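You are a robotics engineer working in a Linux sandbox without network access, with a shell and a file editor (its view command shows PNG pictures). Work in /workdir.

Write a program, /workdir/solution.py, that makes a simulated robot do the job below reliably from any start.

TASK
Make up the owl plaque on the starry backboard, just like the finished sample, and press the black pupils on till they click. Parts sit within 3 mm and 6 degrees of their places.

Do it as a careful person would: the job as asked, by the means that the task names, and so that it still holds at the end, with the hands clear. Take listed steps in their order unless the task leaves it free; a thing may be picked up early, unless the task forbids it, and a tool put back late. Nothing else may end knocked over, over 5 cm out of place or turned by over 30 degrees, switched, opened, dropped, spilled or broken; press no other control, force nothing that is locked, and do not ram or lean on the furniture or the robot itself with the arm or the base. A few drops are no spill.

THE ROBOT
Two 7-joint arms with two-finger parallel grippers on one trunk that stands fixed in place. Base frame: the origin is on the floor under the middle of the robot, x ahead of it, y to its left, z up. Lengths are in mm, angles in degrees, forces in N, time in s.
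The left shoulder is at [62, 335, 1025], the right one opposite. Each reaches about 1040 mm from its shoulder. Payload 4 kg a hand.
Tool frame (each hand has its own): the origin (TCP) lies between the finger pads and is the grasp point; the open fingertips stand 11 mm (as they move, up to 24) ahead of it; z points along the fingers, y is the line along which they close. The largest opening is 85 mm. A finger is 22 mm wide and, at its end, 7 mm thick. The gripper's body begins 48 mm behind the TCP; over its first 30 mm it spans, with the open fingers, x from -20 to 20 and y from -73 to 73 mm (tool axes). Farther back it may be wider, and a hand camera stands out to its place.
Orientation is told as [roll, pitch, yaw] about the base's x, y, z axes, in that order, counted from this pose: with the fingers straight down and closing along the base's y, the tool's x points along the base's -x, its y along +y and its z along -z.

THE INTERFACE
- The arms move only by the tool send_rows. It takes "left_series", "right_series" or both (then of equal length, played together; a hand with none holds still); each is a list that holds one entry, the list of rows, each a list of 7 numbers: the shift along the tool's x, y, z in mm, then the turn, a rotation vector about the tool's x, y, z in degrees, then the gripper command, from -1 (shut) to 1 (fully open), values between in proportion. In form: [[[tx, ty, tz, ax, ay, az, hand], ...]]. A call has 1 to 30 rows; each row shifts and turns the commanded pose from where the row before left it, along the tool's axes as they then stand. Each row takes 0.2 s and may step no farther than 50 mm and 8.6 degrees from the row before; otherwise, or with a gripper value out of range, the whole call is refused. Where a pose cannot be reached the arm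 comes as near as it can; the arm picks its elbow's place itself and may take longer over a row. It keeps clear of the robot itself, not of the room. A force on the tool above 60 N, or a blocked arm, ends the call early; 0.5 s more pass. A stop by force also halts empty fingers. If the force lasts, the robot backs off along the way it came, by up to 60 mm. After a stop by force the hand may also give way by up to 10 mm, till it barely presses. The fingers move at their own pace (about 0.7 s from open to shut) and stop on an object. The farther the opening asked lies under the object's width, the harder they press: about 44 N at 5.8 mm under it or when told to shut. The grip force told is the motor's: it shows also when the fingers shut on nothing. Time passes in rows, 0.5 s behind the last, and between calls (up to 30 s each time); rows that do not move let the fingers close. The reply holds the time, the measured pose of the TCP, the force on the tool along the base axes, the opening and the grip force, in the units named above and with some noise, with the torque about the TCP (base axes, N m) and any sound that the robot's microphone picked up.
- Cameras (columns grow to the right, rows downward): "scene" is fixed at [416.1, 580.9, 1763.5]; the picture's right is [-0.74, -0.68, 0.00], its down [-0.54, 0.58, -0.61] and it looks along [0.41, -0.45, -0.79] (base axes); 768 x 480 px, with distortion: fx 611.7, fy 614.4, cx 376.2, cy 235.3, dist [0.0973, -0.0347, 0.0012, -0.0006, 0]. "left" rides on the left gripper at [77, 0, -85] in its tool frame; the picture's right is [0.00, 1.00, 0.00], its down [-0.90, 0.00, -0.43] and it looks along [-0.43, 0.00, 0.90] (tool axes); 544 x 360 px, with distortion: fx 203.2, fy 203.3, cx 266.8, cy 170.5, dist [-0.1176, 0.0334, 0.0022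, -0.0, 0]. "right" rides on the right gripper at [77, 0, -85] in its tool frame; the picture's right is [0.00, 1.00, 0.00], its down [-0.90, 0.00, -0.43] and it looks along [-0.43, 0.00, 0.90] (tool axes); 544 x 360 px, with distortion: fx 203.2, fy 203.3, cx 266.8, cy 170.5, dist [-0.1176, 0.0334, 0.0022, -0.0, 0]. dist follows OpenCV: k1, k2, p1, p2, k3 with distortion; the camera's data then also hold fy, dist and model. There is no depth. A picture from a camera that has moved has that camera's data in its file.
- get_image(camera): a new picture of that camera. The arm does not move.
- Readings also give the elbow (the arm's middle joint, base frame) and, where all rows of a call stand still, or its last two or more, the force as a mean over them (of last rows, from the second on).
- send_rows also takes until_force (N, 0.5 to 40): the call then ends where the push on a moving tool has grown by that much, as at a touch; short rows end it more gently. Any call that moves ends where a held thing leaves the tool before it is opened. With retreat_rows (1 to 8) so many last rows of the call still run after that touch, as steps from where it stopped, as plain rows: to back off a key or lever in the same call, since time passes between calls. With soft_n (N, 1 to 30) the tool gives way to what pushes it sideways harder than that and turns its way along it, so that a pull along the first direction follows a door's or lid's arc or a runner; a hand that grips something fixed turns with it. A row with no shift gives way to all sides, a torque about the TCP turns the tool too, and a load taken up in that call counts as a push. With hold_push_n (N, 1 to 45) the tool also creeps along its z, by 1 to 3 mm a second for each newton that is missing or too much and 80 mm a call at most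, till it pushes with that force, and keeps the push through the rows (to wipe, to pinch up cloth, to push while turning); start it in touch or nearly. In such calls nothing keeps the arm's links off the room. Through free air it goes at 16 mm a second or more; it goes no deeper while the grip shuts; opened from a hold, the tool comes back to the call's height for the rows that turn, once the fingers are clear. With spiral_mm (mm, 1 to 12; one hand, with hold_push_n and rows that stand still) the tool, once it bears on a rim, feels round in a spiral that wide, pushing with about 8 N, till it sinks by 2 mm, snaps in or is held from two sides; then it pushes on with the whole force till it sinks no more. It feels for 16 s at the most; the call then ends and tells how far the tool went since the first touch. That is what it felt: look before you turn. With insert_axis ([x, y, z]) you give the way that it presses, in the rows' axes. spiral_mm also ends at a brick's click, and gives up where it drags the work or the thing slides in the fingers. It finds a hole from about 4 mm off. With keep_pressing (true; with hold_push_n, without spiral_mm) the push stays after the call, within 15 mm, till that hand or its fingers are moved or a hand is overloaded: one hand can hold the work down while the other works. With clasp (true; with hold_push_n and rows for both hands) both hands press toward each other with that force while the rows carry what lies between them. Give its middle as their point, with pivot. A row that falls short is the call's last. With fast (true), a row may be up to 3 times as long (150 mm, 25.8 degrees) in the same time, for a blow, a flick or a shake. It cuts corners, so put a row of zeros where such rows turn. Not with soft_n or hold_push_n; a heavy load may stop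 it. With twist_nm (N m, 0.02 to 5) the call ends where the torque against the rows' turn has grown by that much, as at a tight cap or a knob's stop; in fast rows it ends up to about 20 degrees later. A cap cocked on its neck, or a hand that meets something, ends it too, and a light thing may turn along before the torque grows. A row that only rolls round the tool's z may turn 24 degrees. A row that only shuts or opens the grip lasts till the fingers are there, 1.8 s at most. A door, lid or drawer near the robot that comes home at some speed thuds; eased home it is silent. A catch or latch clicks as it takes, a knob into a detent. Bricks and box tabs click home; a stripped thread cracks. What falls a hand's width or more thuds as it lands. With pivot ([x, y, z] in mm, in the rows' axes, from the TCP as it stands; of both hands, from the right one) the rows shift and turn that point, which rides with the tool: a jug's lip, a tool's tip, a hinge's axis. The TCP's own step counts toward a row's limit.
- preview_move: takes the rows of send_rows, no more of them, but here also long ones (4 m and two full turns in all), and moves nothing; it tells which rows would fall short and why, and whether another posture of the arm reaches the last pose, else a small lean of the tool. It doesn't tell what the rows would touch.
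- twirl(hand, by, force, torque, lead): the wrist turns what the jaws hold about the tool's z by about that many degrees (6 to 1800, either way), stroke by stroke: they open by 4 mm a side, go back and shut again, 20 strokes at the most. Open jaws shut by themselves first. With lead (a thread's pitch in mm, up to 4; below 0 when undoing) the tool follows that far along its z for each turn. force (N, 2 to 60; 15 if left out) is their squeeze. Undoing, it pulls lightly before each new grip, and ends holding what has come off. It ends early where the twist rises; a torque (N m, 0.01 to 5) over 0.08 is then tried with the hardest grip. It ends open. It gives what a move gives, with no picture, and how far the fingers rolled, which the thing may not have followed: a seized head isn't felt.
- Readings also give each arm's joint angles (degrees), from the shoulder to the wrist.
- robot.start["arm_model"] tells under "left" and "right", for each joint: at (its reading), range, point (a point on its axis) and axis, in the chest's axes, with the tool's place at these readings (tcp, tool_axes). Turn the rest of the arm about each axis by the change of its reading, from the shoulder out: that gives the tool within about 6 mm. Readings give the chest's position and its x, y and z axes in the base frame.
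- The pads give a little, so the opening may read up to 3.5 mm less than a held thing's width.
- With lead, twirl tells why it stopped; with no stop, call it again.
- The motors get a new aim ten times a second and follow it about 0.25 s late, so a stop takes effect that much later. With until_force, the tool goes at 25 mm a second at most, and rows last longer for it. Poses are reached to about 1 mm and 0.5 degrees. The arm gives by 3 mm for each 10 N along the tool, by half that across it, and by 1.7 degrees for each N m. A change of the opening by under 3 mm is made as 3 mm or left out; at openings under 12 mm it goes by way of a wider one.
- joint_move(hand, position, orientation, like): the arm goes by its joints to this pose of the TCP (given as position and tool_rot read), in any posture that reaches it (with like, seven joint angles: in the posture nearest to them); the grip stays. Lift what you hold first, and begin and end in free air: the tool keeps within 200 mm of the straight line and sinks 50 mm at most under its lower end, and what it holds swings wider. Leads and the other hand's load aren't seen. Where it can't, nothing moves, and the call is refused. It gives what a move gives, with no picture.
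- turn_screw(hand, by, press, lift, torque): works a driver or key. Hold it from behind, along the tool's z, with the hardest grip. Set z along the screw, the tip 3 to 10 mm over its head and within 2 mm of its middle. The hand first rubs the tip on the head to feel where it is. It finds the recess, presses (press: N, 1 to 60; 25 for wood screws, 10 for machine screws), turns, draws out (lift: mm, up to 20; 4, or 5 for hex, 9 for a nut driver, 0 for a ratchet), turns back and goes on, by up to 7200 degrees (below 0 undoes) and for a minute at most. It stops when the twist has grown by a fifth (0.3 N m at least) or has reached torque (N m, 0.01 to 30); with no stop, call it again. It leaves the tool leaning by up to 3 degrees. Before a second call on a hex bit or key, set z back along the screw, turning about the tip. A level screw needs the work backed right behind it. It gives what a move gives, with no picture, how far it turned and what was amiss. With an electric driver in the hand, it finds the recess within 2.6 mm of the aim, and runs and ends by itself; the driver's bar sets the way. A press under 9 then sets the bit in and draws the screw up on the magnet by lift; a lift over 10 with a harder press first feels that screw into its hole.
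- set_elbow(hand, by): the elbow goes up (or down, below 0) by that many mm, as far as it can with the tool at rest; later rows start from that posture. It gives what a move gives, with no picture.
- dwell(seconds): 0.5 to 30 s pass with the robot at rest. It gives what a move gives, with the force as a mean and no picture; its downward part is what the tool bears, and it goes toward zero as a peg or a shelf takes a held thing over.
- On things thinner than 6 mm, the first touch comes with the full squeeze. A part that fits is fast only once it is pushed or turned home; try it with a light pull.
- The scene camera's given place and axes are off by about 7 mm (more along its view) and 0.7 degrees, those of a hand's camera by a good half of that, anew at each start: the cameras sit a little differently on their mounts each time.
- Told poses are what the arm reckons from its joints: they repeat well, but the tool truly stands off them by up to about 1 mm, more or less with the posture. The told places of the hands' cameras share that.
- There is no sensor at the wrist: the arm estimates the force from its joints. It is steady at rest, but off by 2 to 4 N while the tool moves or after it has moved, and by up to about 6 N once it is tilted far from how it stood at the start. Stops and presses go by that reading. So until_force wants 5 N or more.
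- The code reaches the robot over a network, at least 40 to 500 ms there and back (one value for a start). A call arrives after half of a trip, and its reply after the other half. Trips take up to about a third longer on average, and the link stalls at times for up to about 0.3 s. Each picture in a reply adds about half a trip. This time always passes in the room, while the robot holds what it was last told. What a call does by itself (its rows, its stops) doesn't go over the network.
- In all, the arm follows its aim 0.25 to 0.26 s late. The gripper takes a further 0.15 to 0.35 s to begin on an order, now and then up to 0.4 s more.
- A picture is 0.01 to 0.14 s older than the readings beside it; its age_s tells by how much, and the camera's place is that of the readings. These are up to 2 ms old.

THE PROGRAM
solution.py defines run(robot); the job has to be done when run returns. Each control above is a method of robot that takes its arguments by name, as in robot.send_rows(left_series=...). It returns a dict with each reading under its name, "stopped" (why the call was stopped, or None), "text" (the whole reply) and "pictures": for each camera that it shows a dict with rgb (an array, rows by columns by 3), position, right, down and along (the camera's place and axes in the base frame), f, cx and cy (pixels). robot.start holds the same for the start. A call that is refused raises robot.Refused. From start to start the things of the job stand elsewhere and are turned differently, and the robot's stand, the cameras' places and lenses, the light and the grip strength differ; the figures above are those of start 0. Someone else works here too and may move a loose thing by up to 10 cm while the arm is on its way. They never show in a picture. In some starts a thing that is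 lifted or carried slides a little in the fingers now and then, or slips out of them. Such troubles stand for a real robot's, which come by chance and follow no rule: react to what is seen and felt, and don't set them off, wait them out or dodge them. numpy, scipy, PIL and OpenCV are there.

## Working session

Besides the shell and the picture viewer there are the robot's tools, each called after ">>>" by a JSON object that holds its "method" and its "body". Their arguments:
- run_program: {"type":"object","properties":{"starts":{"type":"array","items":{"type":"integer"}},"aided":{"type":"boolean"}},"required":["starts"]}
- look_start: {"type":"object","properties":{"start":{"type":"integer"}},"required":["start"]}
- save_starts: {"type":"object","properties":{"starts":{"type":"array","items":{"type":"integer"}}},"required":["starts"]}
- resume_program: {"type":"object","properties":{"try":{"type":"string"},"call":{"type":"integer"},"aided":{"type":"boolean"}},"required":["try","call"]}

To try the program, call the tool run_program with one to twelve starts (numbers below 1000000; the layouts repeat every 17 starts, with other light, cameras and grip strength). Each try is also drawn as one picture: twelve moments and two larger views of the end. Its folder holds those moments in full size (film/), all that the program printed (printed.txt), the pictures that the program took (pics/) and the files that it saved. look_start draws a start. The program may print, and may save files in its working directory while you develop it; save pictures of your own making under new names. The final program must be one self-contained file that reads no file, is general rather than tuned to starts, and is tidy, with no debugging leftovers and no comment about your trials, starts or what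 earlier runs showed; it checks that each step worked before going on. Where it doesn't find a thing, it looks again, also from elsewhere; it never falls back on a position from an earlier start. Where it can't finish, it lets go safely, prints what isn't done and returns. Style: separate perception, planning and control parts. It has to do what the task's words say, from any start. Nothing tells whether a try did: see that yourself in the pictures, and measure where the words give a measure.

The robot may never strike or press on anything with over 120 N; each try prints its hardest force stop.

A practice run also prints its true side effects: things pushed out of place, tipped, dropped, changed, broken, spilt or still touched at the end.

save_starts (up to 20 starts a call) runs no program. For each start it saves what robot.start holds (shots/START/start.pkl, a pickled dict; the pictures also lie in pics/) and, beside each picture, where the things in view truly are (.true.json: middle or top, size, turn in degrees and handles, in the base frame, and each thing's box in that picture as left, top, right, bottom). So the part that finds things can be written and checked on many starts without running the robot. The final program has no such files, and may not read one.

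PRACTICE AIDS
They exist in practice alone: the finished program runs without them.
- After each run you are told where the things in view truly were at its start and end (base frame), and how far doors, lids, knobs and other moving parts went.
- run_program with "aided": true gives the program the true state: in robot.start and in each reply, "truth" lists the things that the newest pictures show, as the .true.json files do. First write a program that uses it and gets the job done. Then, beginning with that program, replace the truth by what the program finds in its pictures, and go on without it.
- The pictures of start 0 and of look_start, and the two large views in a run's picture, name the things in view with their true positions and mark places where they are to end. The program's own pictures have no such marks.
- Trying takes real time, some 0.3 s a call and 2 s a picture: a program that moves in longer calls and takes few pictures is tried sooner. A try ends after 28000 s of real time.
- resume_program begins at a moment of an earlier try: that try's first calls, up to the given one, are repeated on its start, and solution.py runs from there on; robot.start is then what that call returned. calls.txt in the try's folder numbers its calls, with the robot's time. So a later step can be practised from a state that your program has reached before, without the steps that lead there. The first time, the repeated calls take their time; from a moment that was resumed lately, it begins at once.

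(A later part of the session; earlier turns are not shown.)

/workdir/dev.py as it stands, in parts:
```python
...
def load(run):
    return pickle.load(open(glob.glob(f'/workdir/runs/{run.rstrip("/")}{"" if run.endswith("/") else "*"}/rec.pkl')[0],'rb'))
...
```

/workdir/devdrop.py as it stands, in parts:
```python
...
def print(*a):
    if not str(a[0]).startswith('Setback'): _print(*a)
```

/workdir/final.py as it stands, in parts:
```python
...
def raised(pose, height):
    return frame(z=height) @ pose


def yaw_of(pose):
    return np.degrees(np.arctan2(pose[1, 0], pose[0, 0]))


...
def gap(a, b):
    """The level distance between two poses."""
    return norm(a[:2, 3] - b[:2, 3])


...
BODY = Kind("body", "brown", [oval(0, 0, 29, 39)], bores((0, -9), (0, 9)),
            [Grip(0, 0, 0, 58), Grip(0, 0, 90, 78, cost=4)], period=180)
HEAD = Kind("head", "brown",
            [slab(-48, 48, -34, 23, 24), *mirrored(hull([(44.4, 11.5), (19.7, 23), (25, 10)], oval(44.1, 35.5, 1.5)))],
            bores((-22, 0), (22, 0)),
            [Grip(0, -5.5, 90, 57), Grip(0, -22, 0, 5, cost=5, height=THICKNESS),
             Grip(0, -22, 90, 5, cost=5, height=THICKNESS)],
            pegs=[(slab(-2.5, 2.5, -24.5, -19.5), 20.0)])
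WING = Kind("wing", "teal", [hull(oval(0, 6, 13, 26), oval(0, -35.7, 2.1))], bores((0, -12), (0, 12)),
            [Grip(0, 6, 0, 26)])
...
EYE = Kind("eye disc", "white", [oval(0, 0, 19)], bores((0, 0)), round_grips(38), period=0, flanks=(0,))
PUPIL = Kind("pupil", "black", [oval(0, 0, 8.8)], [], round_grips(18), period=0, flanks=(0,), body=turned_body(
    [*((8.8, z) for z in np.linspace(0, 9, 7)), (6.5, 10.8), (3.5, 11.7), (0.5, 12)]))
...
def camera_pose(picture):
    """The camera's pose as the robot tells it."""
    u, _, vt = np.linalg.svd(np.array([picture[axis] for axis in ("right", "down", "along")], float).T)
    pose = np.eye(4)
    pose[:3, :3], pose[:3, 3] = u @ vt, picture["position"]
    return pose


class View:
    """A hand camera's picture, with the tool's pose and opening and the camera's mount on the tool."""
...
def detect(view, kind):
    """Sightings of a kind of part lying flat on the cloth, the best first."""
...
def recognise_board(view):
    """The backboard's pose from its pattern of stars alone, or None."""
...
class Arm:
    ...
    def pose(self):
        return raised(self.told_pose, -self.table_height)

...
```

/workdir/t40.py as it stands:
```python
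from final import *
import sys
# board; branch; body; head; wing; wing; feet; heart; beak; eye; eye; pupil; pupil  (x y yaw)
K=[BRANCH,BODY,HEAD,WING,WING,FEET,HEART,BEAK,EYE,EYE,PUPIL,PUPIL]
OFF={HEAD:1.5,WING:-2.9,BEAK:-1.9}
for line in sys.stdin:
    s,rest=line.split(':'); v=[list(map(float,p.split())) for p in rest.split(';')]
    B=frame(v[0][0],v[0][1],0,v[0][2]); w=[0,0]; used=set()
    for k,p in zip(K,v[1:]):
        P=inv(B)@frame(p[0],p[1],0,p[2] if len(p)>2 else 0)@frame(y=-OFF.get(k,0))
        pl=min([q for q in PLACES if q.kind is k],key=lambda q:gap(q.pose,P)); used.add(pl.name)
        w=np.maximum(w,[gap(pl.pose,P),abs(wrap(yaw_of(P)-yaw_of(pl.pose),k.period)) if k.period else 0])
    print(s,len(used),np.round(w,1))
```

View /workdir/v/a.png

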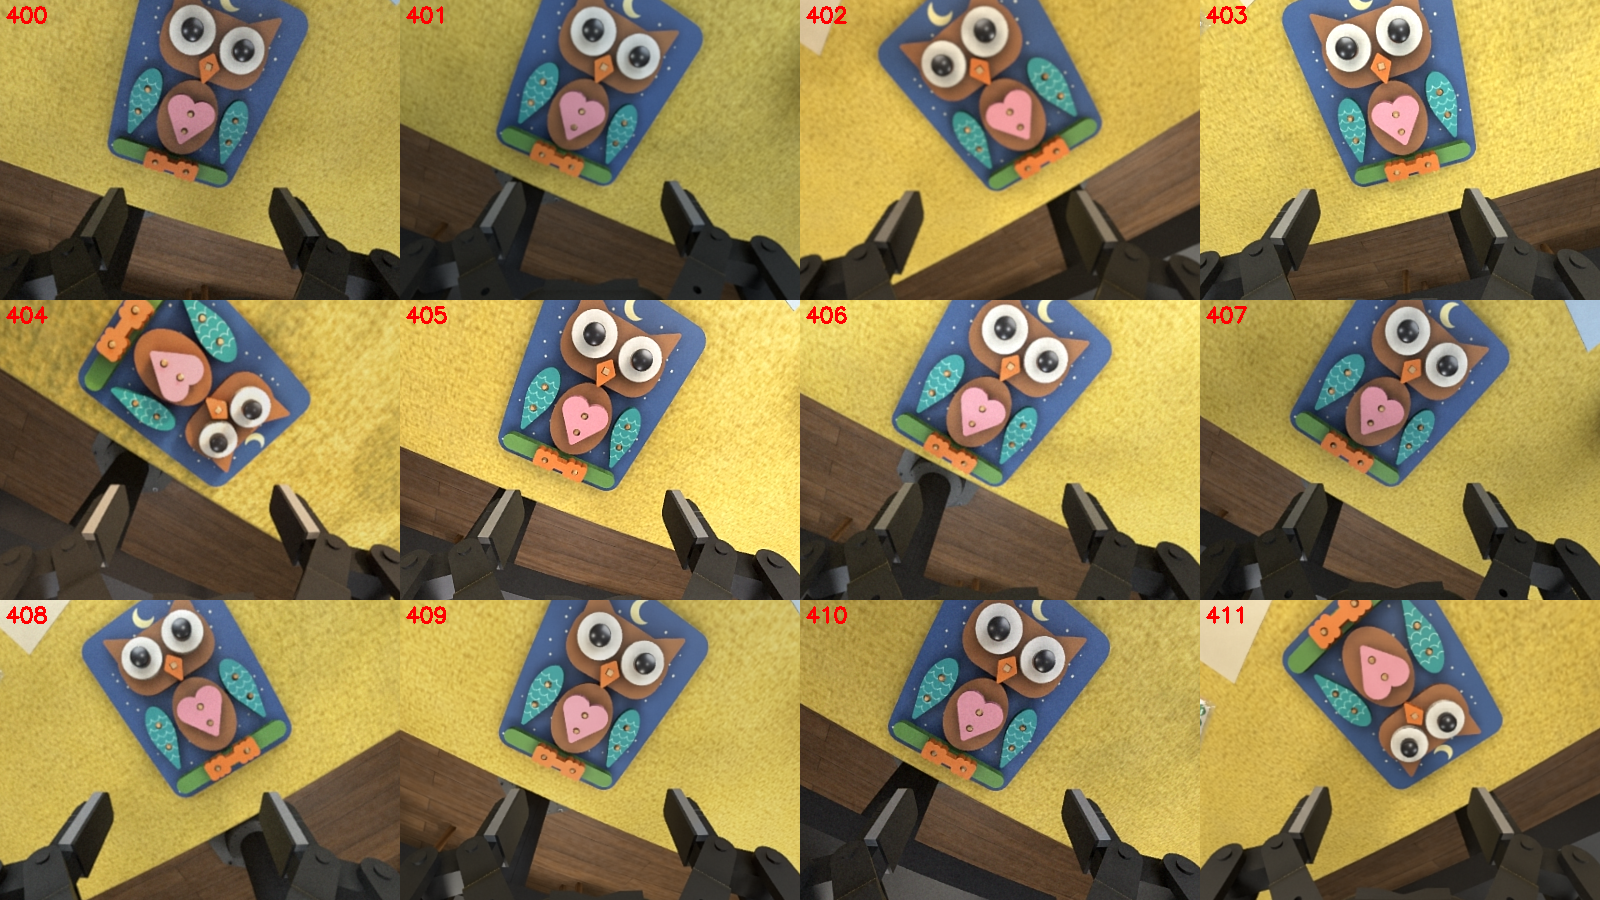

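>>> {"method": "run_program", "body": {"starts": [412,413,414,415,416,417,418,419,420,421,422,423], "aided": false}}

```text
start 412: the program ran to its end; ended at 630 s after 296 calls; force stops 0; side effects: none; picture: runs/033_start412/film.png
truly, at the start (base frame, mm): starry backboard middle [661.0, -5.0, 777.0], turned -92.0 degrees; wooden branch middle [640.0, 308.0, 764.0], turned 67.0 degrees; wooden owl body middle [701.0, 159.0, 764.0], turned -69.0 degrees; wooden owl head middle [717.0, -161.0, 770.0], turned -82.0 degrees; wooden owl wing middle [552.0, 405.0, 764.0], turned 10.0 degrees; wooden owl wing middle [528.0, -226.0, 764.0], turned 1.0 degrees; wooden owl feet middle [586.0, -292.0, 764.0], turned 8.0 degrees; wooden heart middle [602.0, 177.0, 764.0], turned -93.0 degrees; wooden owl beak middle [593.0, -211.0, 764.0], turned 72.0 degrees; wooden eye disc middle [530.0, 131.0, 764.0], turned -147.0 degrees; wooden eye disc middle [608.0, -412.0, 764.0], turned 151.0 degrees; pupil button middle [713.0, 344.0, 766.0], turned 51.0 degrees; pupil button middle [514.0, -75.0, 766.0], turned 88.0 degrees; weighing bowl middle [835.0, -270.0, 783.0], turned -90.0 degrees
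truly, at the end (base frame, mm): starry backboard middle [662.0, -5.0, 777.0], turned -92.0 degrees; wooden branch middle [582.0, -1.0, 773.0], turned -93.0 degrees; wooden owl body middle [634.0, -3.0, 773.0], turned -92.0 degrees; wooden owl head middle [711.0, -7.0, 779.0], turned -92.0 degrees; wooden owl wing middle [636.0, 43.0, 773.0], turned -101.0 degrees; wooden owl wing middle [633.0, -50.0, 773.0], turned -84.0 degrees; wooden owl feet middle [582.0, -1.0, 782.0], turned 88.0 degrees; wooden heart middle [634.0, -3.0, 782.0], turned -92.0 degrees; wooden owl beak middle [686.0, -6.0, 782.0], turned -90.0 degrees; wooden eye disc middle [711.0, 15.0, 782.0], turned -174.0 degrees; wooden eye disc middle [708.0, -28.0, 782.0], turned -143.0 degrees; pupil button middle [710.0, 15.0, 794.0], turned 7.0 degrees; pupil button middle [708.0, -29.0, 794.0], turned 162.0 degrees
Setback: the fingers met something over the body.
The owl plaque is complete.

start 413: the program ran to its end; ended at 619 s after 320 calls; force stops 0; side effects: none; picture: runs/033_start413/film.png
truly, at the start (base frame, mm): starry backboard middle [567.0, 37.0, 777.0], turned -90.0 degrees; wooden branch middle [584.0, 357.0, 764.0], turned -2.0 degrees; wooden owl body middle [439.0, 236.0, 764.0], turned -41.0 degrees; wooden owl head middle [608.0, -136.0, 770.0], turned -74.0 degrees; wooden owl wing middle [599.0, 438.0, 764.0], turned 157.0 degrees; wooden owl wing middle [470.0, -408.0, 764.0], turned -33.0 degrees; wooden owl feet middle [461.0, -174.0, 764.0], turned -161.0 degrees; wooden heart middle [408.0, 6.0, 764.0], turned -91.0 degrees; wooden owl beak middle [442.0, -296.0, 764.0], turned -125.0 degrees; wooden eye disc middle [585.0, 275.0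, 764.0], turned -25.0 degrees; wooden eye disc middle [505.0, -111.0, 764.0], turned -108.0 degrees; pupil button middle [558.0, 187.0, 766.0], turned 127.0 degrees; pupil button middle [514.0, -280.0, 766.0], turned 105.0 degrees; cream gift card middle [735.0, 90.0, 760.0], turned -76.0 degrees; bag of carded green buttons middle [742.0, 235.0, 765.0], turned -76.0 degrees; weighing bowl middle [735.0, -220.0, 783.0], turned -90.0 degrees
truly, at the end (base frame, mm): starry backboard middle [567.0, 36.0, 777.0], turned -90.0 degrees; wooden branch middle [486.0, 36.0, 773.0], turned -90.0 degrees; wooden owl body middle [538.0, 36.0, 773.0], turned -90.0 degrees; wooden owl head middle [616.0, 36.0, 779.0], turned -90.0 degrees; wooden owl wing middle [539.0, 83.0, 773.0], turned -98.0 degrees; wooden owl wing middle [540.0, -11.0, 773.0], turned -82.0 degrees; wooden owl feet middle [486.0, 35.0, 782.0], turned -89.0 degrees; wooden heart middle [538.0, 35.0, 782.0], turned -90.0 degrees; wooden owl beak middle [590.0, 36.0, 782.0], turned -89.0 degrees; wooden eye disc middle [615.0, 13.0, 782.0], turned -68.0 degrees; wooden eye disc middle [614.0, 58.0, 782.0], turned -53.0 degrees; pupil button middle [614.0, 58.0, 794.0], turned 117.0 degrees; pupil button middle [614.0, 14.0, 794.0], turned 109.0 degrees; finished owl sample middle [727.0, -386.0, 856.0], turned -99.0 degrees
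Setback: the wing slipped out of the fingers.
The owl plaque is complete.

start 414: the program ran to its end; ended at 582 s after 295 calls; force stops 0; side effects: none; picture: runs/033_start414/film.png
truly, at the start (base frame, mm): starry backboard middle [658.0, -71.0, 777.0], turned -88.0 degrees; wooden branch middle [544.0, 224.0, 764.0], turned 99.0 degrees; wooden owl body middle [710.0, 237.0, 764.0], turned -171.0 degrees; wooden owl head middle [714.0, -228.0, 770.0], turned -93.0 degrees; wooden owl wing middle [630.0, 80.0, 764.0], turned 86.0 degrees; wooden owl wing middle [619.0, -249.0, 764.0], turned 116.0 degrees; wooden owl feet middle [635.0, -504.0, 764.0], turned -170.0 degrees; wooden heart middle [512.0, -115.0, 764.0], turned -75.0 degrees; wooden owl beak middle [549.0, -341.0, 764.0], turned 54.0 degrees; wooden eye disc middle [503.0, 67.0, 764.0], turned 84.0 degrees; wooden eye disc middle [676.0, -353.0, 764.0], turned -153.0 degrees; pupil button middle [611.0, 306.0, 766.0], turned -162.0 degrees; pupil button middle [749.0, -357.0, 766.0], turned -112.0 degrees; finished owl sample middle [802.0, -508.0, 856.0], turned -105.0 degrees; weighing bowl middle [835.0, -320.0, 783.0], turned -90.0 degrees
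truly, at the end (base frame, mm): starry backboard middle [658.0, -71.0, 777.0], turned -88.0 degrees; wooden branch middle [578.0, -73.0, 773.0], turned 92.0 degrees; wooden owl body middle [629.0, -72.0, 773.0], turned -88.0 degrees; wooden owl head middle [708.0, -69.0, 779.0], turned -88.0 degrees; wooden owl wing middle [629.0, -25.0, 773.0], turned -96.0 degrees; wooden owl wing middle [632.0, -119.0, 773.0], turned -80.0 degrees; wooden owl feet middle [578.0, -74.0, 782.0], turned -88.0 degrees; wooden heart middle [630.0, -72.0, 782.0], turned -89.0 degrees; wooden owl beak middle [682.0, -70.0, 782.0], turned -86.0 degrees; wooden eye disc middle [707.0, -91.0, 782.0], turned 130.0 degrees; wooden eye disc middle [705.0, -47.0, 782.0], turned -127.0 degrees; pupil button middle [705.0, -47.0, 794.0], turned 117.0 degrees; pupil button middle [706.0, -91.0, 794.0], turned 145.0 degrees
The owl plaque is complete.

start 415: the program ran to its end; ended at 865 s after 417 calls; force stops 0; side effects: none; picture: runs/033_start415/film.png
truly, at the start (base frame, mm): starry backboard middle [519.0, 90.0, 777.0], turned -97.0 degrees; wooden branch middle [556.0, 358.0, 764.0], turned -14.0 degrees; wooden owl body middle [530.0, 254.0, 764.0], turned -84.0 degrees; wooden owl head middle [587.0, -136.0, 770.0], turned -154.0 degrees; wooden owl wing middle [543.0, 454.0, 764.0], turned -2.0 degrees; wooden owl wing middle [437.0, -63.0, 764.0], turned -63.0 degrees; wooden owl feet middle [539.0, -389.0, 764.0], turned -158.0 degrees; wooden heart middle [427.0, 229.0, 764.0], turned 4.0 degrees; wooden owl beak middle [598.0, -280.0, 764.0], turned 117.0 degrees; wooden eye disc middle [672.0, 107.0, 764.0], turned 115.0 degrees; wooden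 eye disc middle [478.0, -237.0, 764.0], turned -49.0 degrees; pupil button middle [613.0, 271.0, 766.0], turned 15.0 degrees; pupil button middle [551.0, -258.0, 766.0], turned -145.0 degrees; finished owl sample middle [734.0, -370.0, 856.0], turned -118.0 degrees; weighing bowl middle [735.0, -170.0, 783.0], turned -90.0 degrees; bead mug middle [870.0, -240.0, 807.0], turned -90.0 degrees
truly, at the end (base frame, mm): starry backboard middle [520.0, 91.0, 777.0], turned -97.0 degrees; wooden branch middle [440.0, 101.0, 773.0], turned -97.0 degrees; wooden owl body middle [492.0, 95.0, 773.0], turned -98.0 degrees; wooden owl head middle [568.0, 85.0, 779.0], turned -98.0 degrees; wooden owl wing middle [486.0, 49.0, 773.0], turned -90.0 degrees; wooden owl wing middle [499.0, 141.0, 773.0], turned -105.0 degrees; wooden owl feet middle [440.0, 102.0, 782.0], turned -97.0 degrees; wooden heart middle [491.0, 95.0, 782.0], turned -98.0 degrees; wooden owl beak middle [543.0, 88.0, 782.0], turned -99.0 degrees; wooden eye disc middle [570.0, 107.0, 782.0], turned 121.0 degrees; wooden eye disc middle [564.0, 63.0, 782.0], turned -69.0 degrees; pupil button middle [569.0, 107.0, 794.0], turned -5.0 degrees; pupil button middle [564.0, 63.0, 794.0], turned -150.0 degrees; finished owl sample middle [734.0, -370.0, 856.0], turned -118.0 degrees
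Setback: the wing slipped out of the fingers.
Setback: the grip on the body is 0 mm wide.
Setback: the eye disc slipped out of the fingers.
Setback: the pupil has slid in the fingers.
Setback: the pupil slipped out of the fingers.
The owl plaque is complete.

start 416: the program ran to its end; ended at 473 s after 277 calls; force stops 0; side effects: none; picture: runs/033_start416/film.png
truly, at the start (base frame, mm): starry backboard middle [604.0, -25.0, 777.0], turned -102.0 degrees; wooden branch middle [452.0, 0.0, 764.0], turned 97.0 degrees; wooden owl body middle [639.0, 223.0, 764.0], turned -145.0 degrees; wooden owl head middle [637.0, -182.0, 770.0], turned 3.0 degrees; wooden owl wing middle [562.0, 378.0, 764.0], turned -102.0 degrees; wooden owl wing middle [508.0, -172.0, 764.0], turned -165.0 degrees; wooden owl feet middle [580.0, -409.0, 764.0], turned -146.0 degrees; wooden heart middle [497.0, 172.0, 764.0], turned 84.0 degrees; wooden owl beak middle [596.0, -346.0, 764.0], turned 24.0 degrees; wooden eye disc middle [488.0, 242.0, 764.0], turned 23.0 degrees; wooden eye disc middle [487.0, -292.0, 764.0], turned -115.0 degrees; pupil button middle [524.0, 309.0, 766.0], turned -141.0 degrees; pupil button middle [573.0, -287.0, 766.0], turned -105.0 degrees; weighing bowl middle [785.0, -270.0, 783.0], turned -90.0 degrees; finished owl sample middle [771.0, -478.0, 856.0], turned -104.0 degrees
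truly, at the end (base frame, mm): starry backboard middle [605.0, -25.0, 777.0], turned -103.0 degrees; wooden branch middle [525.0, -7.0, 773.0], turned 78.0 degrees; wooden owl body middle [576.0, -19.0, 773.0], turned -102.0 degrees; wooden owl head middle [652.0, -35.0, 779.0], turned -103.0 degrees; wooden owl wing middle [588.0, 27.0, 773.0], turned -111.0 degrees; wooden owl wing middle [567.0, -65.0, 773.0], turned -94.0 degrees; wooden owl feet middle [526.0, -8.0, 782.0], turned -103.0 degrees; wooden heart middle [577.0, -18.0, 782.0], turned -102.0 degrees; wooden owl beak middle [628.0, -30.0, 782.0], turned -102.0 degrees; wooden eye disc middle [655.0, -13.0, 782.0], turned -4.0 degrees; wooden eye disc middle [646.0, -56.0, 782.0], turned -20.0 degrees; pupil button middle [646.0, -57.0, 794.0], turned -78.0 degrees; pupil button middle [655.0, -14.0, 794.0], turned -112.0 degrees
The owl plaque is complete.

start 417: the program ran to its end; ended at 660 s after 326 calls; force stops 0; side effects: none; picture: runs/033_start417/film.png
truly, at the start (base frame, mm): starry backboard middle [713.0, -66.0, 777.0], turned -88.0 degrees; wooden branch middle [606.0, 75.0, 764.0], turned 11.0 degrees; wooden owl body middle [736.0, 102.0, 764.0], turned -168.0 degrees; wooden owl head middle [738.0, -251.0, 770.0], turned -85.0 degrees; wooden owl wing middle [616.0, 316.0, 764.0], turned 62.0 degrees; wooden owl wing middle [632.0, -237.0, 764.0], turned 175.0 degrees; wooden owl feet middle [615.0, -466.0, 764.0], turned 118.0 degrees; wooden heart middle [581.0, 171.0, 764.0], turned 30.0 degrees; wooden owl beak middle [580.0, -235.0, 764.0], turned -33.0 degrees; wooden eye disc middle [652.0, 197.0, 764.0], turned 161.0 degrees; wooden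 eye disc middle [638.0, -333.0, 764.0], turned -70.0 degrees; pupil button middle [693.0, 271.0, 766.0], turned -64.0 degrees; pupil button middle [761.0, -367.0, 766.0], turned 0.0 degrees; finished owl sample middle [853.0, -535.0, 856.0], turned -91.0 degrees
truly, at the end (base frame, mm): starry backboard middle [713.0, -66.0, 777.0], turned -88.0 degrees; wooden branch middle [633.0, -69.0, 773.0], turned -88.0 degrees; wooden owl body middle [684.0, -67.0, 773.0], turned -88.0 degrees; wooden owl head middle [762.0, -64.0, 779.0], turned -88.0 degrees; wooden owl wing middle [687.0, -114.0, 773.0], turned -80.0 degrees; wooden owl wing middle [684.0, -20.0, 773.0], turned -96.0 degrees; wooden owl feet middle [633.0, -69.0, 782.0], turned 92.0 degrees; wooden heart middle [684.0, -67.0, 782.0], turned -88.0 degrees; wooden owl beak middle [737.0, -65.0, 782.0], turned -89.0 degrees; wooden eye disc middle [762.0, -87.0, 782.0], turned 69.0 degrees; wooden eye disc middle [760.0, -42.0, 782.0], turned -114.0 degrees; pupil button middle [761.0, -87.0, 794.0], turned -116.0 degrees; pupil button middle [759.0, -43.0, 794.0], turned 49.0 degrees
Setback: the pupil slipped out of the fingers.
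The owl plaque is complete.

start 418: the program ran to its end; ended at 517 s after 289 calls; force stops 0; side effects: none; picture: runs/033_start418/film.png
truly, at the start (base frame, mm): starry backboard middle [634.0, 3.0, 777.0], turned -87.0 degrees; wooden branch middle [721.0, 294.0, 764.0], turned -86.0 degrees; wooden owl body middle [641.0, 183.0, 764.0], turned -124.0 degrees; wooden owl head middle [707.0, -154.0, 770.0], turned -75.0 degrees; wooden owl wing middle [557.0, 400.0, 764.0], turned -158.0 degrees; wooden owl wing middle [626.0, -398.0, 764.0], turned -80.0 degrees; wooden owl feet middle [565.0, -278.0, 764.0], turned 92.0 degrees; wooden heart middle [641.0, 282.0, 764.0], turned 43.0 degrees; wooden owl beak middle [733.0, -283.0, 764.0], turned -170.0 degrees; wooden eye disc middle [524.0, 271.0, 764.0], turned 130.0 degrees; wooden eye disc middle [600.0, -152.0, 764.0], turned 139.0 degrees; pupil button middle [611.0, 440.0, 766.0], turned -151.0 degrees; pupil button middle [675.0, -307.0, 766.0], turned 128.0 degrees; bag of carded green buttons middle [842.0, 235.0, 765.0], turned -76.0 degrees; cream gift card middle [835.0, 90.0, 760.0], turned -76.0 degrees; weighing bowl middle [835.0, -220.0, 783.0], turned -90.0 degrees
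truly, at the end (base frame, mm): starry backboard middle [634.0, 3.0, 777.0], turned -87.0 degrees; wooden branch middle [553.0, -2.0, 773.0], turned -87.0 degrees; wooden owl body middle [605.0, 1.0, 773.0], turned -87.0 degrees; wooden owl head middle [683.0, 6.0, 779.0], turned -87.0 degrees; wooden owl wing middle [604.0, 48.0, 773.0], turned -95.0 degrees; wooden owl wing middle [608.0, -45.0, 773.0], turned -79.0 degrees; wooden owl feet middle [553.0, -1.0, 782.0], turned 92.0 degrees; wooden heart middle [605.0, 1.0, 782.0], turned -87.0 degrees; wooden owl beak middle [657.0, 5.0, 782.0], turned -87.0 degrees; wooden eye disc middle [682.0, -17.0, 782.0], turned 145.0 degrees; wooden eye disc middle [680.0, 27.0, 782.0], turned 112.0 degrees; pupil button middle [680.0, 27.0, 794.0], turned 127.0 degrees; pupil button middle [682.0, -17.0, 794.0], turned 162.0 degrees
Setback: the grip on the eye disc is 0 mm wide.
The owl plaque is complete.

start 419: the program ran to its end; ended at 511 s after 279 calls; force stops 0; side effects: none; picture: runs/033_start419/film.png
truly, at the start (base frame, mm): starry backboard middle [592.0, -82.0, 777.0], turned -92.0 degrees; wooden branch middle [532.0, 218.0, 764.0], turned 92.0 degrees; wooden owl body middle [619.0, 205.0, 764.0], turned 30.0 degrees; wooden owl head middle [651.0, -249.0, 770.0], turned -179.0 degrees; wooden owl wing middle [456.0, 3.0, 764.0], turned 176.0 degrees; wooden owl wing middle [505.0, -224.0, 764.0], turned 139.0 degrees; wooden owl feet middle [557.0, -314.0, 764.0], turned -5.0 degrees; wooden heart middle [539.0, 107.0, 764.0], turned 73.0 degrees; wooden owl beak middle [588.0, -475.0, 764.0], turned -22.0 degrees; wooden eye disc middle [646.0, 66.0, 764.0],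 turned -25.0 degrees; wooden eye disc middle [527.0, -418.0, 764.0], turned -61.0 degrees; pupil button middle [688.0, 328.0, 766.0], turned -155.0 degrees; pupil button middle [629.0, -404.0, 766.0], turned -139.0 degrees; bag of carded green buttons middle [792.0, 135.0, 765.0], turned -76.0 degrees
truly, at the end (base frame, mm): starry backboard middle [592.0, -82.0, 777.0], turned -92.0 degrees; wooden branch middle [512.0, -78.0, 773.0], turned 88.0 degrees; wooden owl body middle [564.0, -81.0, 773.0], turned 88.0 degrees; wooden owl head middle [641.0, -83.0, 779.0], turned -92.0 degrees; wooden owl wing middle [567.0, -34.0, 773.0], turned -100.0 degrees; wooden owl wing middle [562.0, -128.0, 773.0], turned -84.0 degrees; wooden owl feet middle [511.0, -79.0, 782.0], turned -92.0 degrees; wooden heart middle [563.0, -81.0, 782.0], turned -92.0 degrees; wooden owl beak middle [616.0, -82.0, 782.0], turned -91.0 degrees; wooden eye disc middle [638.0, -105.0, 782.0], turned 31.0 degrees; wooden eye disc middle [641.0, -61.0, 782.0], turned -18.0 degrees; pupil button middle [639.0, -105.0, 794.0], turned 172.0 degrees; pupil button middle [640.0, -61.0, 794.0], turned -124.0 degrees
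The owl plaque is complete.

start 420: the program ran to its end; ended at 550 s after 299 calls; force stops 0; side effects: none; picture: runs/033_start420/film.png
truly, at the start (base frame, mm): starry backboard middle [667.0, 135.0, 777.0], turned -91.0 degrees; wooden branch middle [692.0, 438.0, 764.0], turned 175.0 degrees; wooden owl body middle [658.0, 339.0, 764.0], turned 166.0 degrees; wooden owl head middle [685.0, -45.0, 770.0], turned -1.0 degrees; wooden owl wing middle [587.0, 518.0, 764.0], turned -39.0 degrees; wooden owl wing middle [514.0, 77.0, 764.0], turned -8.0 degrees; wooden owl feet middle [553.0, -268.0, 764.0], turned 99.0 degrees; wooden heart middle [583.0, 428.0, 764.0], turned -79.0 degrees; wooden owl beak middle [528.0, -157.0, 764.0], turned 28.0 degrees; wooden eye disc middle [697.0, 509.0, 764.0], turned -178.0 degrees; wooden eye disc middle [541.0, -49.0, 764.0], turned 156.0 degrees; pupil button middle [560.0, 310.0, 766.0], turned 119.0 degrees; pupil button middle [645.0, -177.0, 766.0], turned 86.0 degrees; finished owl sample middle [845.0, -301.0, 856.0], turned -88.0 degrees; weighing bowl middle [835.0, -120.0, 783.0], turned -90.0 degrees; bag of carded green buttons middle [842.0, 335.0, 765.0], turned -76.0 degrees
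truly, at the end (base frame, mm): starry backboard middle [668.0, 135.0, 777.0], turned -91.0 degrees; wooden branch middle [587.0, 137.0, 773.0], turned 88.0 degrees; wooden owl body middle [639.0, 135.0, 773.0], turned 89.0 degrees; wooden owl head middle [716.0, 134.0, 779.0], turned -91.0 degrees; wooden owl wing middle [641.0, 182.0, 773.0], turned -100.0 degrees; wooden owl wing middle [639.0, 88.0, 773.0], turned -84.0 degrees; wooden owl feet middle [587.0, 136.0, 782.0], turned 89.0 degrees; wooden heart middle [639.0, 135.0, 782.0], turned -92.0 degrees; wooden owl beak middle [690.0, 134.0, 782.0], turned -93.0 degrees; wooden eye disc middle [715.0, 112.0, 782.0], turned 104.0 degrees; wooden eye disc middle [716.0, 155.0, 782.0], turned -145.0 degrees; pupil button middle [715.0, 156.0, 794.0], turned 120.0 degrees; pupil button middle [714.0, 112.0, 794.0], turned 107.0 degrees
Setback: the grip on the wing is 0 mm wide.
The owl plaque is complete.

start 421: the program ran to its end; ended at 525 s after 303 calls; force stops 0; side effects: none; picture: runs/033_start421/film.png
truly, at the start (base frame, mm): starry backboard middle [540.0, 30.0, 777.0], turned 176.0 degrees; wooden branch middle [640.0, 449.0, 764.0], turned -6.0 degrees; wooden owl body middle [576.0, 279.0, 764.0], turned -2.0 degrees; wooden owl head middle [563.0, -189.0, 770.0], turned -82.0 degrees; wooden owl wing middle [699.0, 67.0, 764.0], turned 53.0 degrees; wooden owl wing middle [674.0, -269.0, 764.0], turned -167.0 degrees; wooden owl feet middle [702.0, -98.0, 764.0], turned -57.0 degrees; wooden heart middle [734.0, -14.0, 764.0], turned 94.0 degrees; wooden owl beak middle [474.0, -163.0, 764.0], turned 172.0 degrees; wooden eye disc middle [512.0, 373.0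, 764.0], turned 54.0 degrees; wooden eye disc middle [593.0, -300.0, 764.0], turned -169.0 degrees; pupil button middle [540.0, 446.0, 766.0], turned -22.0 degrees; pupil button middle [481.0, -308.0, 766.0], turned -163.0 degrees; weighing bowl middle [785.0, -220.0, 783.0], turned -90.0 degrees; bag of carded green buttons middle [792.0, 235.0, 765.0], turned -76.0 degrees; cream gift card middle [785.0, 90.0, 760.0], turned -76.0 degrees
truly, at the end (base frame, mm): starry backboard middle [541.0, 30.0, 777.0], turned 176.0 degrees; wooden branch middle [548.0, 110.0, 773.0], turned -4.0 degrees; wooden owl body middle [543.0, 59.0, 773.0], turned -4.0 degrees; wooden owl head middle [537.0, -19.0, 779.0], turned 175.0 degrees; wooden owl wing middle [590.0, 54.0, 773.0], turned 167.0 degrees; wooden owl wing middle [496.0, 61.0, 773.0], turned -176.0 degrees; wooden owl feet middle [547.0, 111.0, 782.0], turned -5.0 degrees; wooden heart middle [543.0, 59.0, 782.0], turned 176.0 degrees; wooden owl beak middle [539.0, 7.0, 782.0], turned 176.0 degrees; wooden eye disc middle [560.0, -19.0, 782.0], turned 20.0 degrees; wooden eye disc middle [516.0, -15.0, 782.0], turned -125.0 degrees; pupil button middle [559.0, -19.0, 794.0], turned -58.0 degrees; pupil button middle [515.0, -15.0, 794.0], turned -128.0 degrees
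Setback: the head is not where it was seen.
The owl plaque is complete.

start 422: the program ran to its end; ended at 483 s after 278 calls; force stops 0; side effects: none; picture: runs/033_start422/film.png
truly, at the start (base frame, mm): starry backboard middle [600.0, -70.0, 777.0], turned -90.0 degrees; wooden branch middle [642.0, 342.0, 764.0], turned 140.0 degrees; wooden owl body middle [514.0, 357.0, 764.0], turned 141.0 degrees; wooden owl head middle [602.0, -491.0, 770.0], turned 0.0 degrees; wooden owl wing middle [570.0, 154.0, 764.0], turned -117.0 degrees; wooden owl wing middle [655.0, -213.0, 764.0], turned -7.0 degrees; wooden owl feet middle [580.0, -309.0, 764.0], turned 23.0 degrees; wooden heart middle [540.0, 72.0, 764.0], turned -35.0 degrees; wooden owl beak middle [659.0, -375.0, 764.0], turned -75.0 degrees; wooden eye disc middle [663.0, 246.0, 764.0], turned 44.0 degrees; wooden eye disc middle [575.0, -231.0, 764.0], turned -32.0 degrees; pupil button middle [599.0, 45.0, 766.0], turned 128.0 degrees; pupil button middle [538.0, -370.0, 766.0], turned 120.0 degrees; bag of carded green buttons middle [792.0, 135.0, 765.0], turned -76.0 degrees; weighing bowl middle [785.0, -320.0, 783.0], turned -90.0 degrees
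truly, at the end (base frame, mm): starry backboard middle [601.0, -70.0, 777.0], turned -90.0 degrees; wooden branch middle [519.0, -70.0, 773.0], turned 90.0 degrees; wooden owl body middle [572.0, -69.0, 773.0], turned 90.0 degrees; wooden owl head middle [649.0, -70.0, 779.0], turned -90.0 degrees; wooden owl wing middle [573.0, -23.0, 773.0], turned -98.0 degrees; wooden owl wing middle [573.0, -117.0, 773.0], turned -82.0 degrees; wooden owl feet middle [520.0, -70.0, 782.0], turned 90.0 degrees; wooden heart middle [571.0, -69.0, 782.0], turned -90.0 degrees; wooden owl beak middle [623.0, -70.0, 782.0], turned -90.0 degrees; wooden eye disc middle [647.0, -92.0, 782.0], turned -18.0 degrees; wooden eye disc middle [648.0, -48.0, 782.0], turned -2.0 degrees; pupil button middle [648.0, -48.0, 794.0], turned 120.0 degrees; pupil button middle [648.0, -92.0, 794.0], turned 150.0 degrees
The owl plaque is complete.

start 423: the program ran to its end; ended at 530 s after 290 calls; force stops 0; side effects: none; picture: runs/033_start423/film.png
truly, at the start (base frame, mm): starry backboard middle [653.0, 32.0, 777.0], turned -93.0 degrees; wooden branch middle [673.0, 305.0, 764.0], turned 66.0 degrees; wooden owl body middle [716.0, 180.0, 764.0], turned -96.0 degrees; wooden owl head middle [740.0, -171.0, 770.0], turned -39.0 degrees; wooden owl wing middle [598.0, 185.0, 764.0], turned -142.0 degrees; wooden owl wing middle [673.0, -313.0, 764.0], turned -134.0 degrees; wooden owl feet middle [803.0, -68.0, 764.0], turned 88.0 degrees; wooden heart middle [765.0, 320.0, 764.0], turned -71.0 degrees; wooden owl beak middle [766.0, -263.0, 764.0], turned -16.0 degrees; wooden eye disc middle [697.0, 427.0, 764.0], turned 171.0 degrees; wooden eye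 disc middle [634.0, -135.0, 764.0], turned -80.0 degrees; pupil button middle [619.0, 413.0, 766.0], turned -86.0 degrees; pupil button middle [629.0, -245.0, 766.0], turned 125.0 degrees
truly, at the end (base frame, mm): starry backboard middle [655.0, -13.0, 777.0], turned -95.0 degrees; wooden branch middle [575.0, -5.0, 773.0], turned -95.0 degrees; wooden owl body middle [626.0, -10.0, 773.0], turned -96.0 degrees; wooden owl head middle [703.0, -17.0, 779.0], turned -95.0 degrees; wooden owl wing middle [631.0, 36.0, 773.0], turned -103.0 degrees; wooden owl wing middle [622.0, -57.0, 773.0], turned -87.0 degrees; wooden owl feet middle [574.0, -6.0, 782.0], turned 85.0 degrees; wooden heart middle [626.0, -11.0, 782.0], turned -96.0 degrees; wooden owl beak middle [677.0, -14.0, 782.0], turned -95.0 degrees; wooden eye disc middle [700.0, -39.0, 782.0], turned 93.0 degrees; wooden eye disc middle [704.0, 4.0, 782.0], turned -86.0 degrees; pupil button middle [704.0, 5.0, 794.0], turned -63.0 degrees; pupil button middle [700.0, -39.0, 794.0], turned 101.0 degrees
The owl plaque is complete.
```

```bash
cd /workdir; ls runs/032_start407/pics | grep png | tr '\n' ' '; echo; ls runs/032_start400/pics | grep png | tr '\n' ' '; cat runs/032_start407/pics/$(ls runs/032_start407/pics | grep json | sed -n 25p) | head -c 600
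```

```text
000_left.png 000_right.png 000_scene.png 008_left.png 011_left.png 013_left.png 016_left.png 018_left.png 021_left.png 025_right.png 027_right.png 030_right.png 032_right.png 035_right.png 037_right.png 040_right.png 049_right.png 051_right.png 054_right.png 056_right.png 061_left.png 070_left.png 072_left.png 075_left.png 077_left.png 080_left.png 087_left.png 089_left.png 099_left.png 102_left.png 113_left.png 116_left.png 118_left.png 121_left.png 123_left.png 125_left.png 128_left.png 139_left.png 145_left.png 147_left.png 158_left.png 161_left.png 165_left.png 167_left.png 175_left.png 179_right.png 183_right.png 185_right.png 193_right.png 196_left.png 202_left.png 204_left.png 211_left.png 214_left.png 222_left.png 226_right.png 234_right.png 236_right.png 247_right.png 250_left.png 255_left.png 257_left.png 263_left.png 265_left.png 270_left.png 272_left.png 279_left.png 281_left.png 288_left.png 290_left.png 299_left.png 301_left.png 306_left.png 308_left.png 319_left.png 321_left.png 326_left.png 328_left.png 337_left.png 341_right.png 343_right.png 347_right.png 349_right.png 356_right.png 358_right.png 
000_left.png 000_right.png 000_scene.png 008_left.png 011_left.png 013_left.png 016_left.png 018_left.png 021_left.png 025_right.png 027_right.png 030_right.png 032_right.png 035_right.png 037_right.png 040_right.png 049_right.png 051_right.png 054_right.png 056_right.png 060_left.png 070_left.png 072_left.png 075_left.png 077_left.png 081_right.png 086_right.png 093_right.png 096_right.png 098_right.png 101_right.png 110_right.png 114_left.png 129_left.png 133_left.png 136_left.png 142_left.png 144_left.png 150_left.png 152_left.png 159_left.png 163_right.png 170_right.png 172_right.png 179_right.png 183_left.png 188_left.png 190_left.png 197_left.png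 200_right.png 212_right.png 214_right.png 219_right.png 221_right.png 230_right.png 232_right.png 237_right.png 239_right.png 247_right.png 249_right.png 254_right.png 256_right.png 263_right.png 265_right.png 269_right.png 272_right.png 281_right.png 283_right.png 288_right.png 296_left.png 298_left.png 300_left.png 303_left.png 307_left.png 309_left.png 320_left.png 324_right.png 333_right.png 335_right.png 337_right.png 340_right.png 342_right.png 344_right.png 347_left.png 352_left.png 355_left.png 363_left.png 366_right.png 375_right.png 377_right.png 384_right.png 386_right.png {"position": [618.6, 105.2, 954.7], "right": [0.8155, -0.5787, -0.0022], "down": [-0.5212, -0.7364, 0.4313], "along": [-0.2512, -0.3506, -0.9022], "f": 203.2, "cx": 266.8, "cy": 170.5, "fy": 203.3, "dist": [-0.1176, 0.0334, 0.0022, -0.0, 0], "model": "radial", "age_s": 0.041}
```

```bash
cd /workdir; python3 t40.py <<'E'
412:662 -5 -92;582 -1 -93;634 -3 -92;711 -7 -92;636 43 -101;633 -50 -84;582 -1 88;634 -3 -92;686 -6 -90;711 15;708 -28;710 15;708 -29
413:567 36 -90;486 36 -90;538 36 -90;616 36 -90;539 83 -98;540 -11 -82;486 35 -89;538 35 -90;590 36 -89;615 13;614 58;614 58;614 14
414:658 -71 -88;578 -73 92;629 -72 -88;708 -69 -88;629 -25 -96;632 -119 -80;578 -74 -88;630 -72 -89;682 -70 -86;707 -91;705 -47;705 -47;706 -91
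415:520 91 -97;440 101 -97;492 95 -98;568 85 -98;486 49 -90;499 141 -105;440 102 -97;491 95 -98;543 88 -99;570 107;564 63;569 107;564 63
416:605 -25 -103;525 -7 78;576 -19 -102;652 -35 -103;588 27 -111;567 -65 -94;526 -8 -103;577 -18 -102;628 -30 -102;655 -13;646 -56;646 -57;655 -14
417:713 -66 -88;633 -69 -88;684 -67 -88;762 -64 -88;687 -114 -80;684 -20 -96;633 -69 92;684 -67 -88;737 -65 -89;762 -87;760 -42;761 -87;759 -43
418:634 3 -87;553 -2 -87;605 1 -87;683 6 -87;604 48 -95;608 -45 -79;553 -1 92;605 1 -87;657 5 -87;682 -17;680 27;680 27;682 -17
419:592 -82 -92;512 -78 88;564 -81 88;641 -83 -92;567 -34 -100;562 -128 -84;511 -79 -92;563 -81 -92;616 -82 -91;638 -105;641 -61;639 -105;640 -61
420:668 135 -91;587 137 88;639 135 89;716 134 -91;641 182 -100;639 88 -84;587 136 89;639 135 -92;690 134 -93;715 112;716 155;715 156;714 112
421:541 30 176;548 110 -4;543 59 -4;537 -19 175;590 54 167;496 61 -176;547 111 -5;543 59 176;539 7 176;560 -19;516 -15;559 -19;515 -15
422:601 -70 -90;519 -70 90;572 -69 90;649 -70 -90;573 -23 -98;573 -117 -82;520 -70 90;571 -69 -90;623 -70 -90;647 -92;648 -48;648 -48;648 -92
423:655 -13 -95;575 -5 -95;626 -10 -96;703 -17 -95;631 36 -103;622 -57 -87;574 -6 85;626 -11 -96;677 -14 -95;700 -39;704 4;704 5;700 -39
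E
cat > t41.py <<'P'
from final import *
import sys,glob,json
from PIL import Image
d=glob.glob(f'runs/*_start{sys.argv[1]}')[-1]
M=np.eye(4); M[:3,:3]=np.array([[0,1,0],[-0.9026,0,-0.4305],[-0.4305,0,0.9026]]).T; M[:3,3]=[77,0,-85]
for f in sorted(glob.glob(d+'/pics/*.png'))[:int(sys.argv[2])]:
    if 'scene' in f: continue
    p=json.load(open(f[:-4]+'.json')); p['rgb']=np.array(Image.open(f).convert('RGB'))
    tool=raised(camera_pose(p)@inv(M),-760)
    b=recognise_board(View(p,tool,M,85))
    print(f.split('/')[-1][:-4],'tool',tool[:3,3].round().astype(int),'board',None if b is None else (b[:2,3].round().astype(int).tolist(),round(yaw_of(b))))
P
python3 t41.py 423 45
```

```text
412 12 [1.9 2. ]
413 12 [1.4 1. ]
414 12 [1.7 2. ]
415 12 [1.4 2. ]
416 12 [1.4 1. ]
417 12 [1.5 1. ]
418 12 [0.9 1. ]
419 12 [1.9 1. ]
420 12 [1.3 2. ]
421 12 [1.9 1. ]
422 12 [1.2 0.1]
423 12 [1.5 1. ]
000_left tool [477 260 307] board None
000_right tool [ 498 -219  270] board None
011_left tool [500 131 279] board ([652, 35], -93)
014_left tool [610 131 280] board ([652, 35], -93)
016_left tool [719 130 279] board ([652, 34], -93)
019_left tool [720 399 279] board None
021_left tool [609 399 281] board ([654, 34], -93)
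023_left tool [499 400 279] board ([653, 34], -93)
027_right tool [ 500 -131  279] board ([651, 31], -93)
030_right tool [ 610 -131  278] board ([652, 30], -93)
032_right tool [ 720 -130  279] board ([653, 30], -93)
035_right tool [ 721 -401  278] board None
037_right tool [ 610 -399  279] board ([650, 33], -93)
039_right tool [ 500 -401  278] board ([649, 32], -93)
042_right tool [585 -88  68] board ([653, 31], -93)
051_right tool [617  11 128] board ([654, 30], -93)
053_right tool [627  69 108] board ([652, 32], -93)
056_right tool [617  12  68] board ([655, -15], -95)
058_right tool [672  -7 108] board ([657, -14], -95)
061_right tool [618 -36 128] board ([654, -15], -95)
063_right tool [629  20 108] board ([653, -13], -95)
066_right tool [617 -36  68] board ([654, -15], -95)
068_right tool [672 -58 109] board ([657, -14], -95)
072_left tool [657 127  70] board ([653, -12], -95)
081_left tool [614   9 130] board ([653, -11], -95)
084_left tool [668  29 110] board ([656, -12], -95)
086_left tool [615   9  70] board ([653, -11], -95)
089_left tool [625 -47 110] board ([651, -14], -95)
092_left tool [601 175  80] board None
096_left tool [603 178  25] board None
099_left tool [638  34  50] board ([652, -12], -95)
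108_left tool [639  34  90] board ([652, -12], -95)
111_right tool [ 683 -322   78] board None
117_right tool [ 680 -321   24] board None
119_right tool [633 -57  49] board ([653, -15], -95)
127_right tool [632 -57  88] board ([653, -15], -95)
131_left tool [671 305  81] board None
137_left tool [673 305  26] board None
140_left tool [571  -5  59] board ([655, -11], -95)
146_left tool [572  -6  90] board ([655, -11], -95)
150_right tool [ 739 -178   75] board ([656, -13], -95)
158_right tool [ 736 -177   20] board ([655, -13], -95)
160_right tool [696 -18  58] board ([656, -15], -95)
166_right tool [696 -17  84] board ([656, -15], -95)
```

View /workdir/runs/033_start423/film.png

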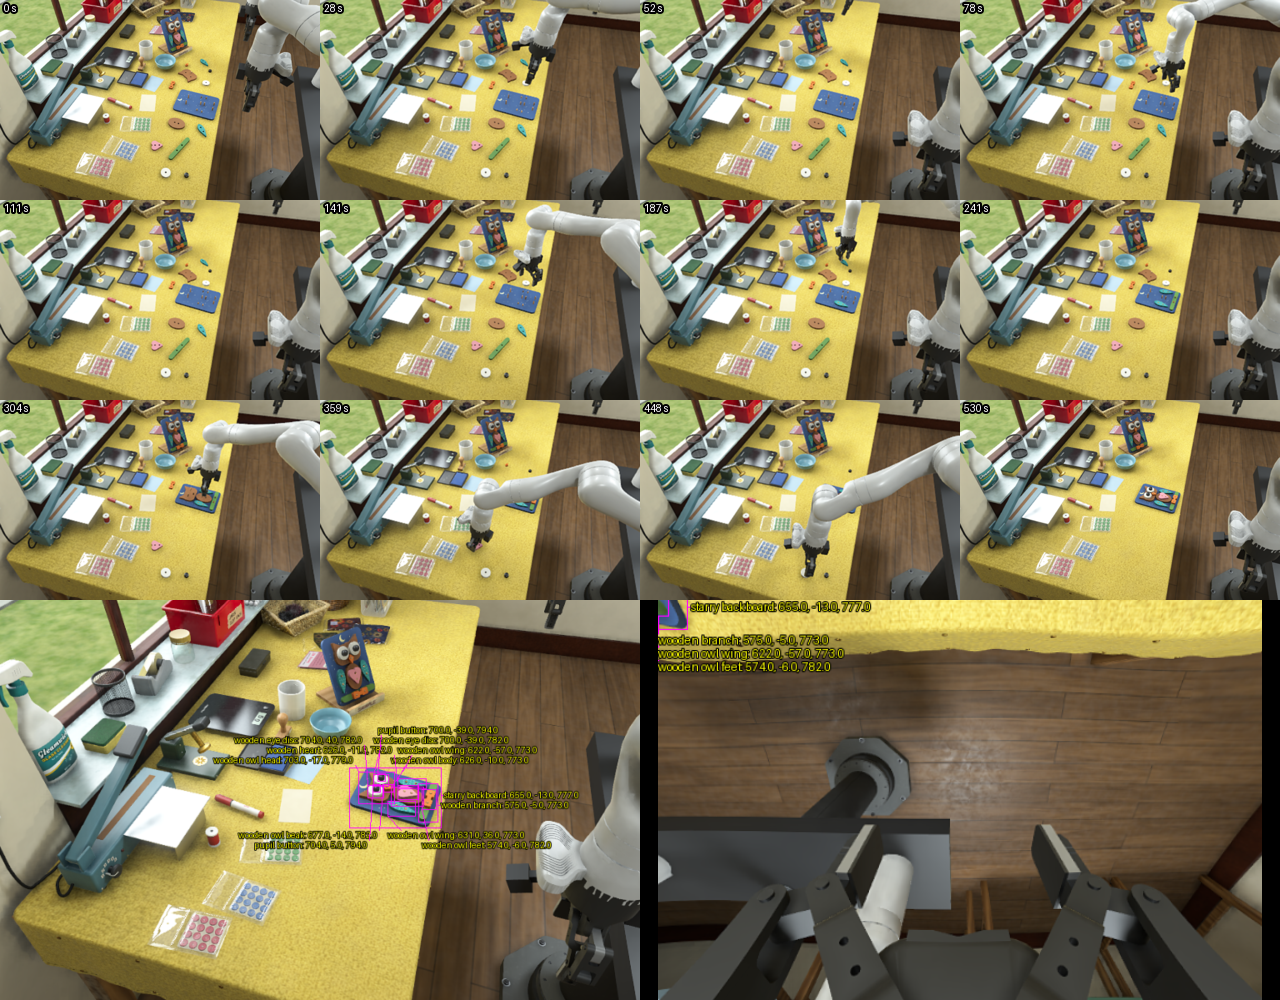

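```bash
cd /workdir; cat > t42.py <<'P'
from final import *
import sys,glob,json
from PIL import Image
M=np.eye(4); M[:3,:3]=np.array([[0,1,0],[-0.9026,0,-0.4305],[-0.4305,0,0.9026]]).T; M[:3,3]=[77,0,-85]
for s,k in [(400,PUPIL),(407,WING),(412,BODY),(415,BODY),(418,EYE),(420,WING),(421,HEAD)]:
    d=glob.glob(f'runs/*_start{s}')[-1]; tr=[]
    for f in sorted(glob.glob(d+'/pics/*.png')):
        if 'scene' in f: continue
        p=json.load(open(f[:-4]+'.json')); p['rgb']=np.array(Image.open(f).convert('RGB'))
        tool=raised(camera_pose(p)@inv(M),-760)
        if tool[2,3]<55: continue
        v=View(p,tool,M,85); n=int(f.split('/')[-1][:3])
        for x in detect(v,k):
            if x.score>0.6 and gap(x.pose,v.camera)<260:
                t=[t for t in tr if norm(t[0]-x.pose[:2,3])<12]
                if t: t[0][1].append(n)
                else: tr.append((x.pose[:2,3],[n]))
    print(s,k.name,[(t[0].round().astype(int).tolist(),f'pics {t[1][0]}-{t[1][-1]} x{len(t[1])}') for t in tr])
P
timeout 550 python3 t42.py
python3 - <<'P'
import glob,cv2,numpy as np
ims=[]
for s in range(412,424):
    f=sorted(glob.glob(f'/workdir/runs/033_start{s}/pics/*.png'))
    im=cv2.imread(f[-1]); im=im[0:300,72:472].copy(); cv2.putText(im,str(s),(5,22),0,0.7,(0,0,255),2); ims.append(im)
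cv2.imwrite('/workdir/v/a.png',np.vstack([np.hstack(ims[i:i+4]) for i in (0,4,8)]))
P
cmp solution.py runs/033_start423/solution.py && cmp solution.py runs/032_start400/solution.py && echo unchanged; grep -n "#" solution.py | grep -v "# ===\|# ----"
```

```text
400 pupil [([692, 272], 'pics 11-347 x12'), ([761, -370], 'pics 27-324 x9'), ([629, -264], 'pics 32-32 x1'), ([783, -297], 'pics 333-366 x9')]
407 wing [([543, -154], 'pics 0-80 x7'), ([635, 325], 'pics 8-102 x10'), ([544, -142], 'pics 70-70 x1'), ([571, 379], 'pics 113-128 x5'), ([562, 369], 'pics 118-125 x2'), ([566, 349], 'pics 139-139 x1')]
412 body [([699, 162], 'pics 11-160 x11'), ([692, 218], 'pics 169-175 x4')]
415 body [([527, 253], 'pics 0-207 x18'), ([505, 330], 'pics 220-234 x7')]
418 eye disc [([525, 274], 'pics 0-262 x5'), ([596, -153], 'pics 0-242 x23'), ([521, 262], 'pics 18-20 x2'), ([595, -168], 'pics 96-96 x1'), ([511, 272], 'pics 122-122 x1'), ([580, 240], 'pics 270-277 x4')]
420 wing [([516, 73], 'pics 0-97 x10'), ([585, 521], 'pics 16-80 x4'), ([508, 84], 'pics 60-60 x1'), ([526, 8], 'pics 109-116 x4')]
421 head [([561, -194], 'pics 0-36 x8'), ([606, -145], 'pics 39-154 x11')]
unchanged
19:# Models: poses, the hand, the parts and the plaque
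341:# Perception: colour masks, finding and fitting parts, the backboard, calibration
864:# Planning: what lies where, what the arms reach, which grip to take and which way to go
1391:# Control: one arm with its gripper and camera
1397:GIVE = 1.2  # mm for each N, with the arm stretched out
1588:# The job
1608:FAULTS = (Setback, ValueError, cv2.error)  # a fit that breaks down on a poor picture is a setback too
```

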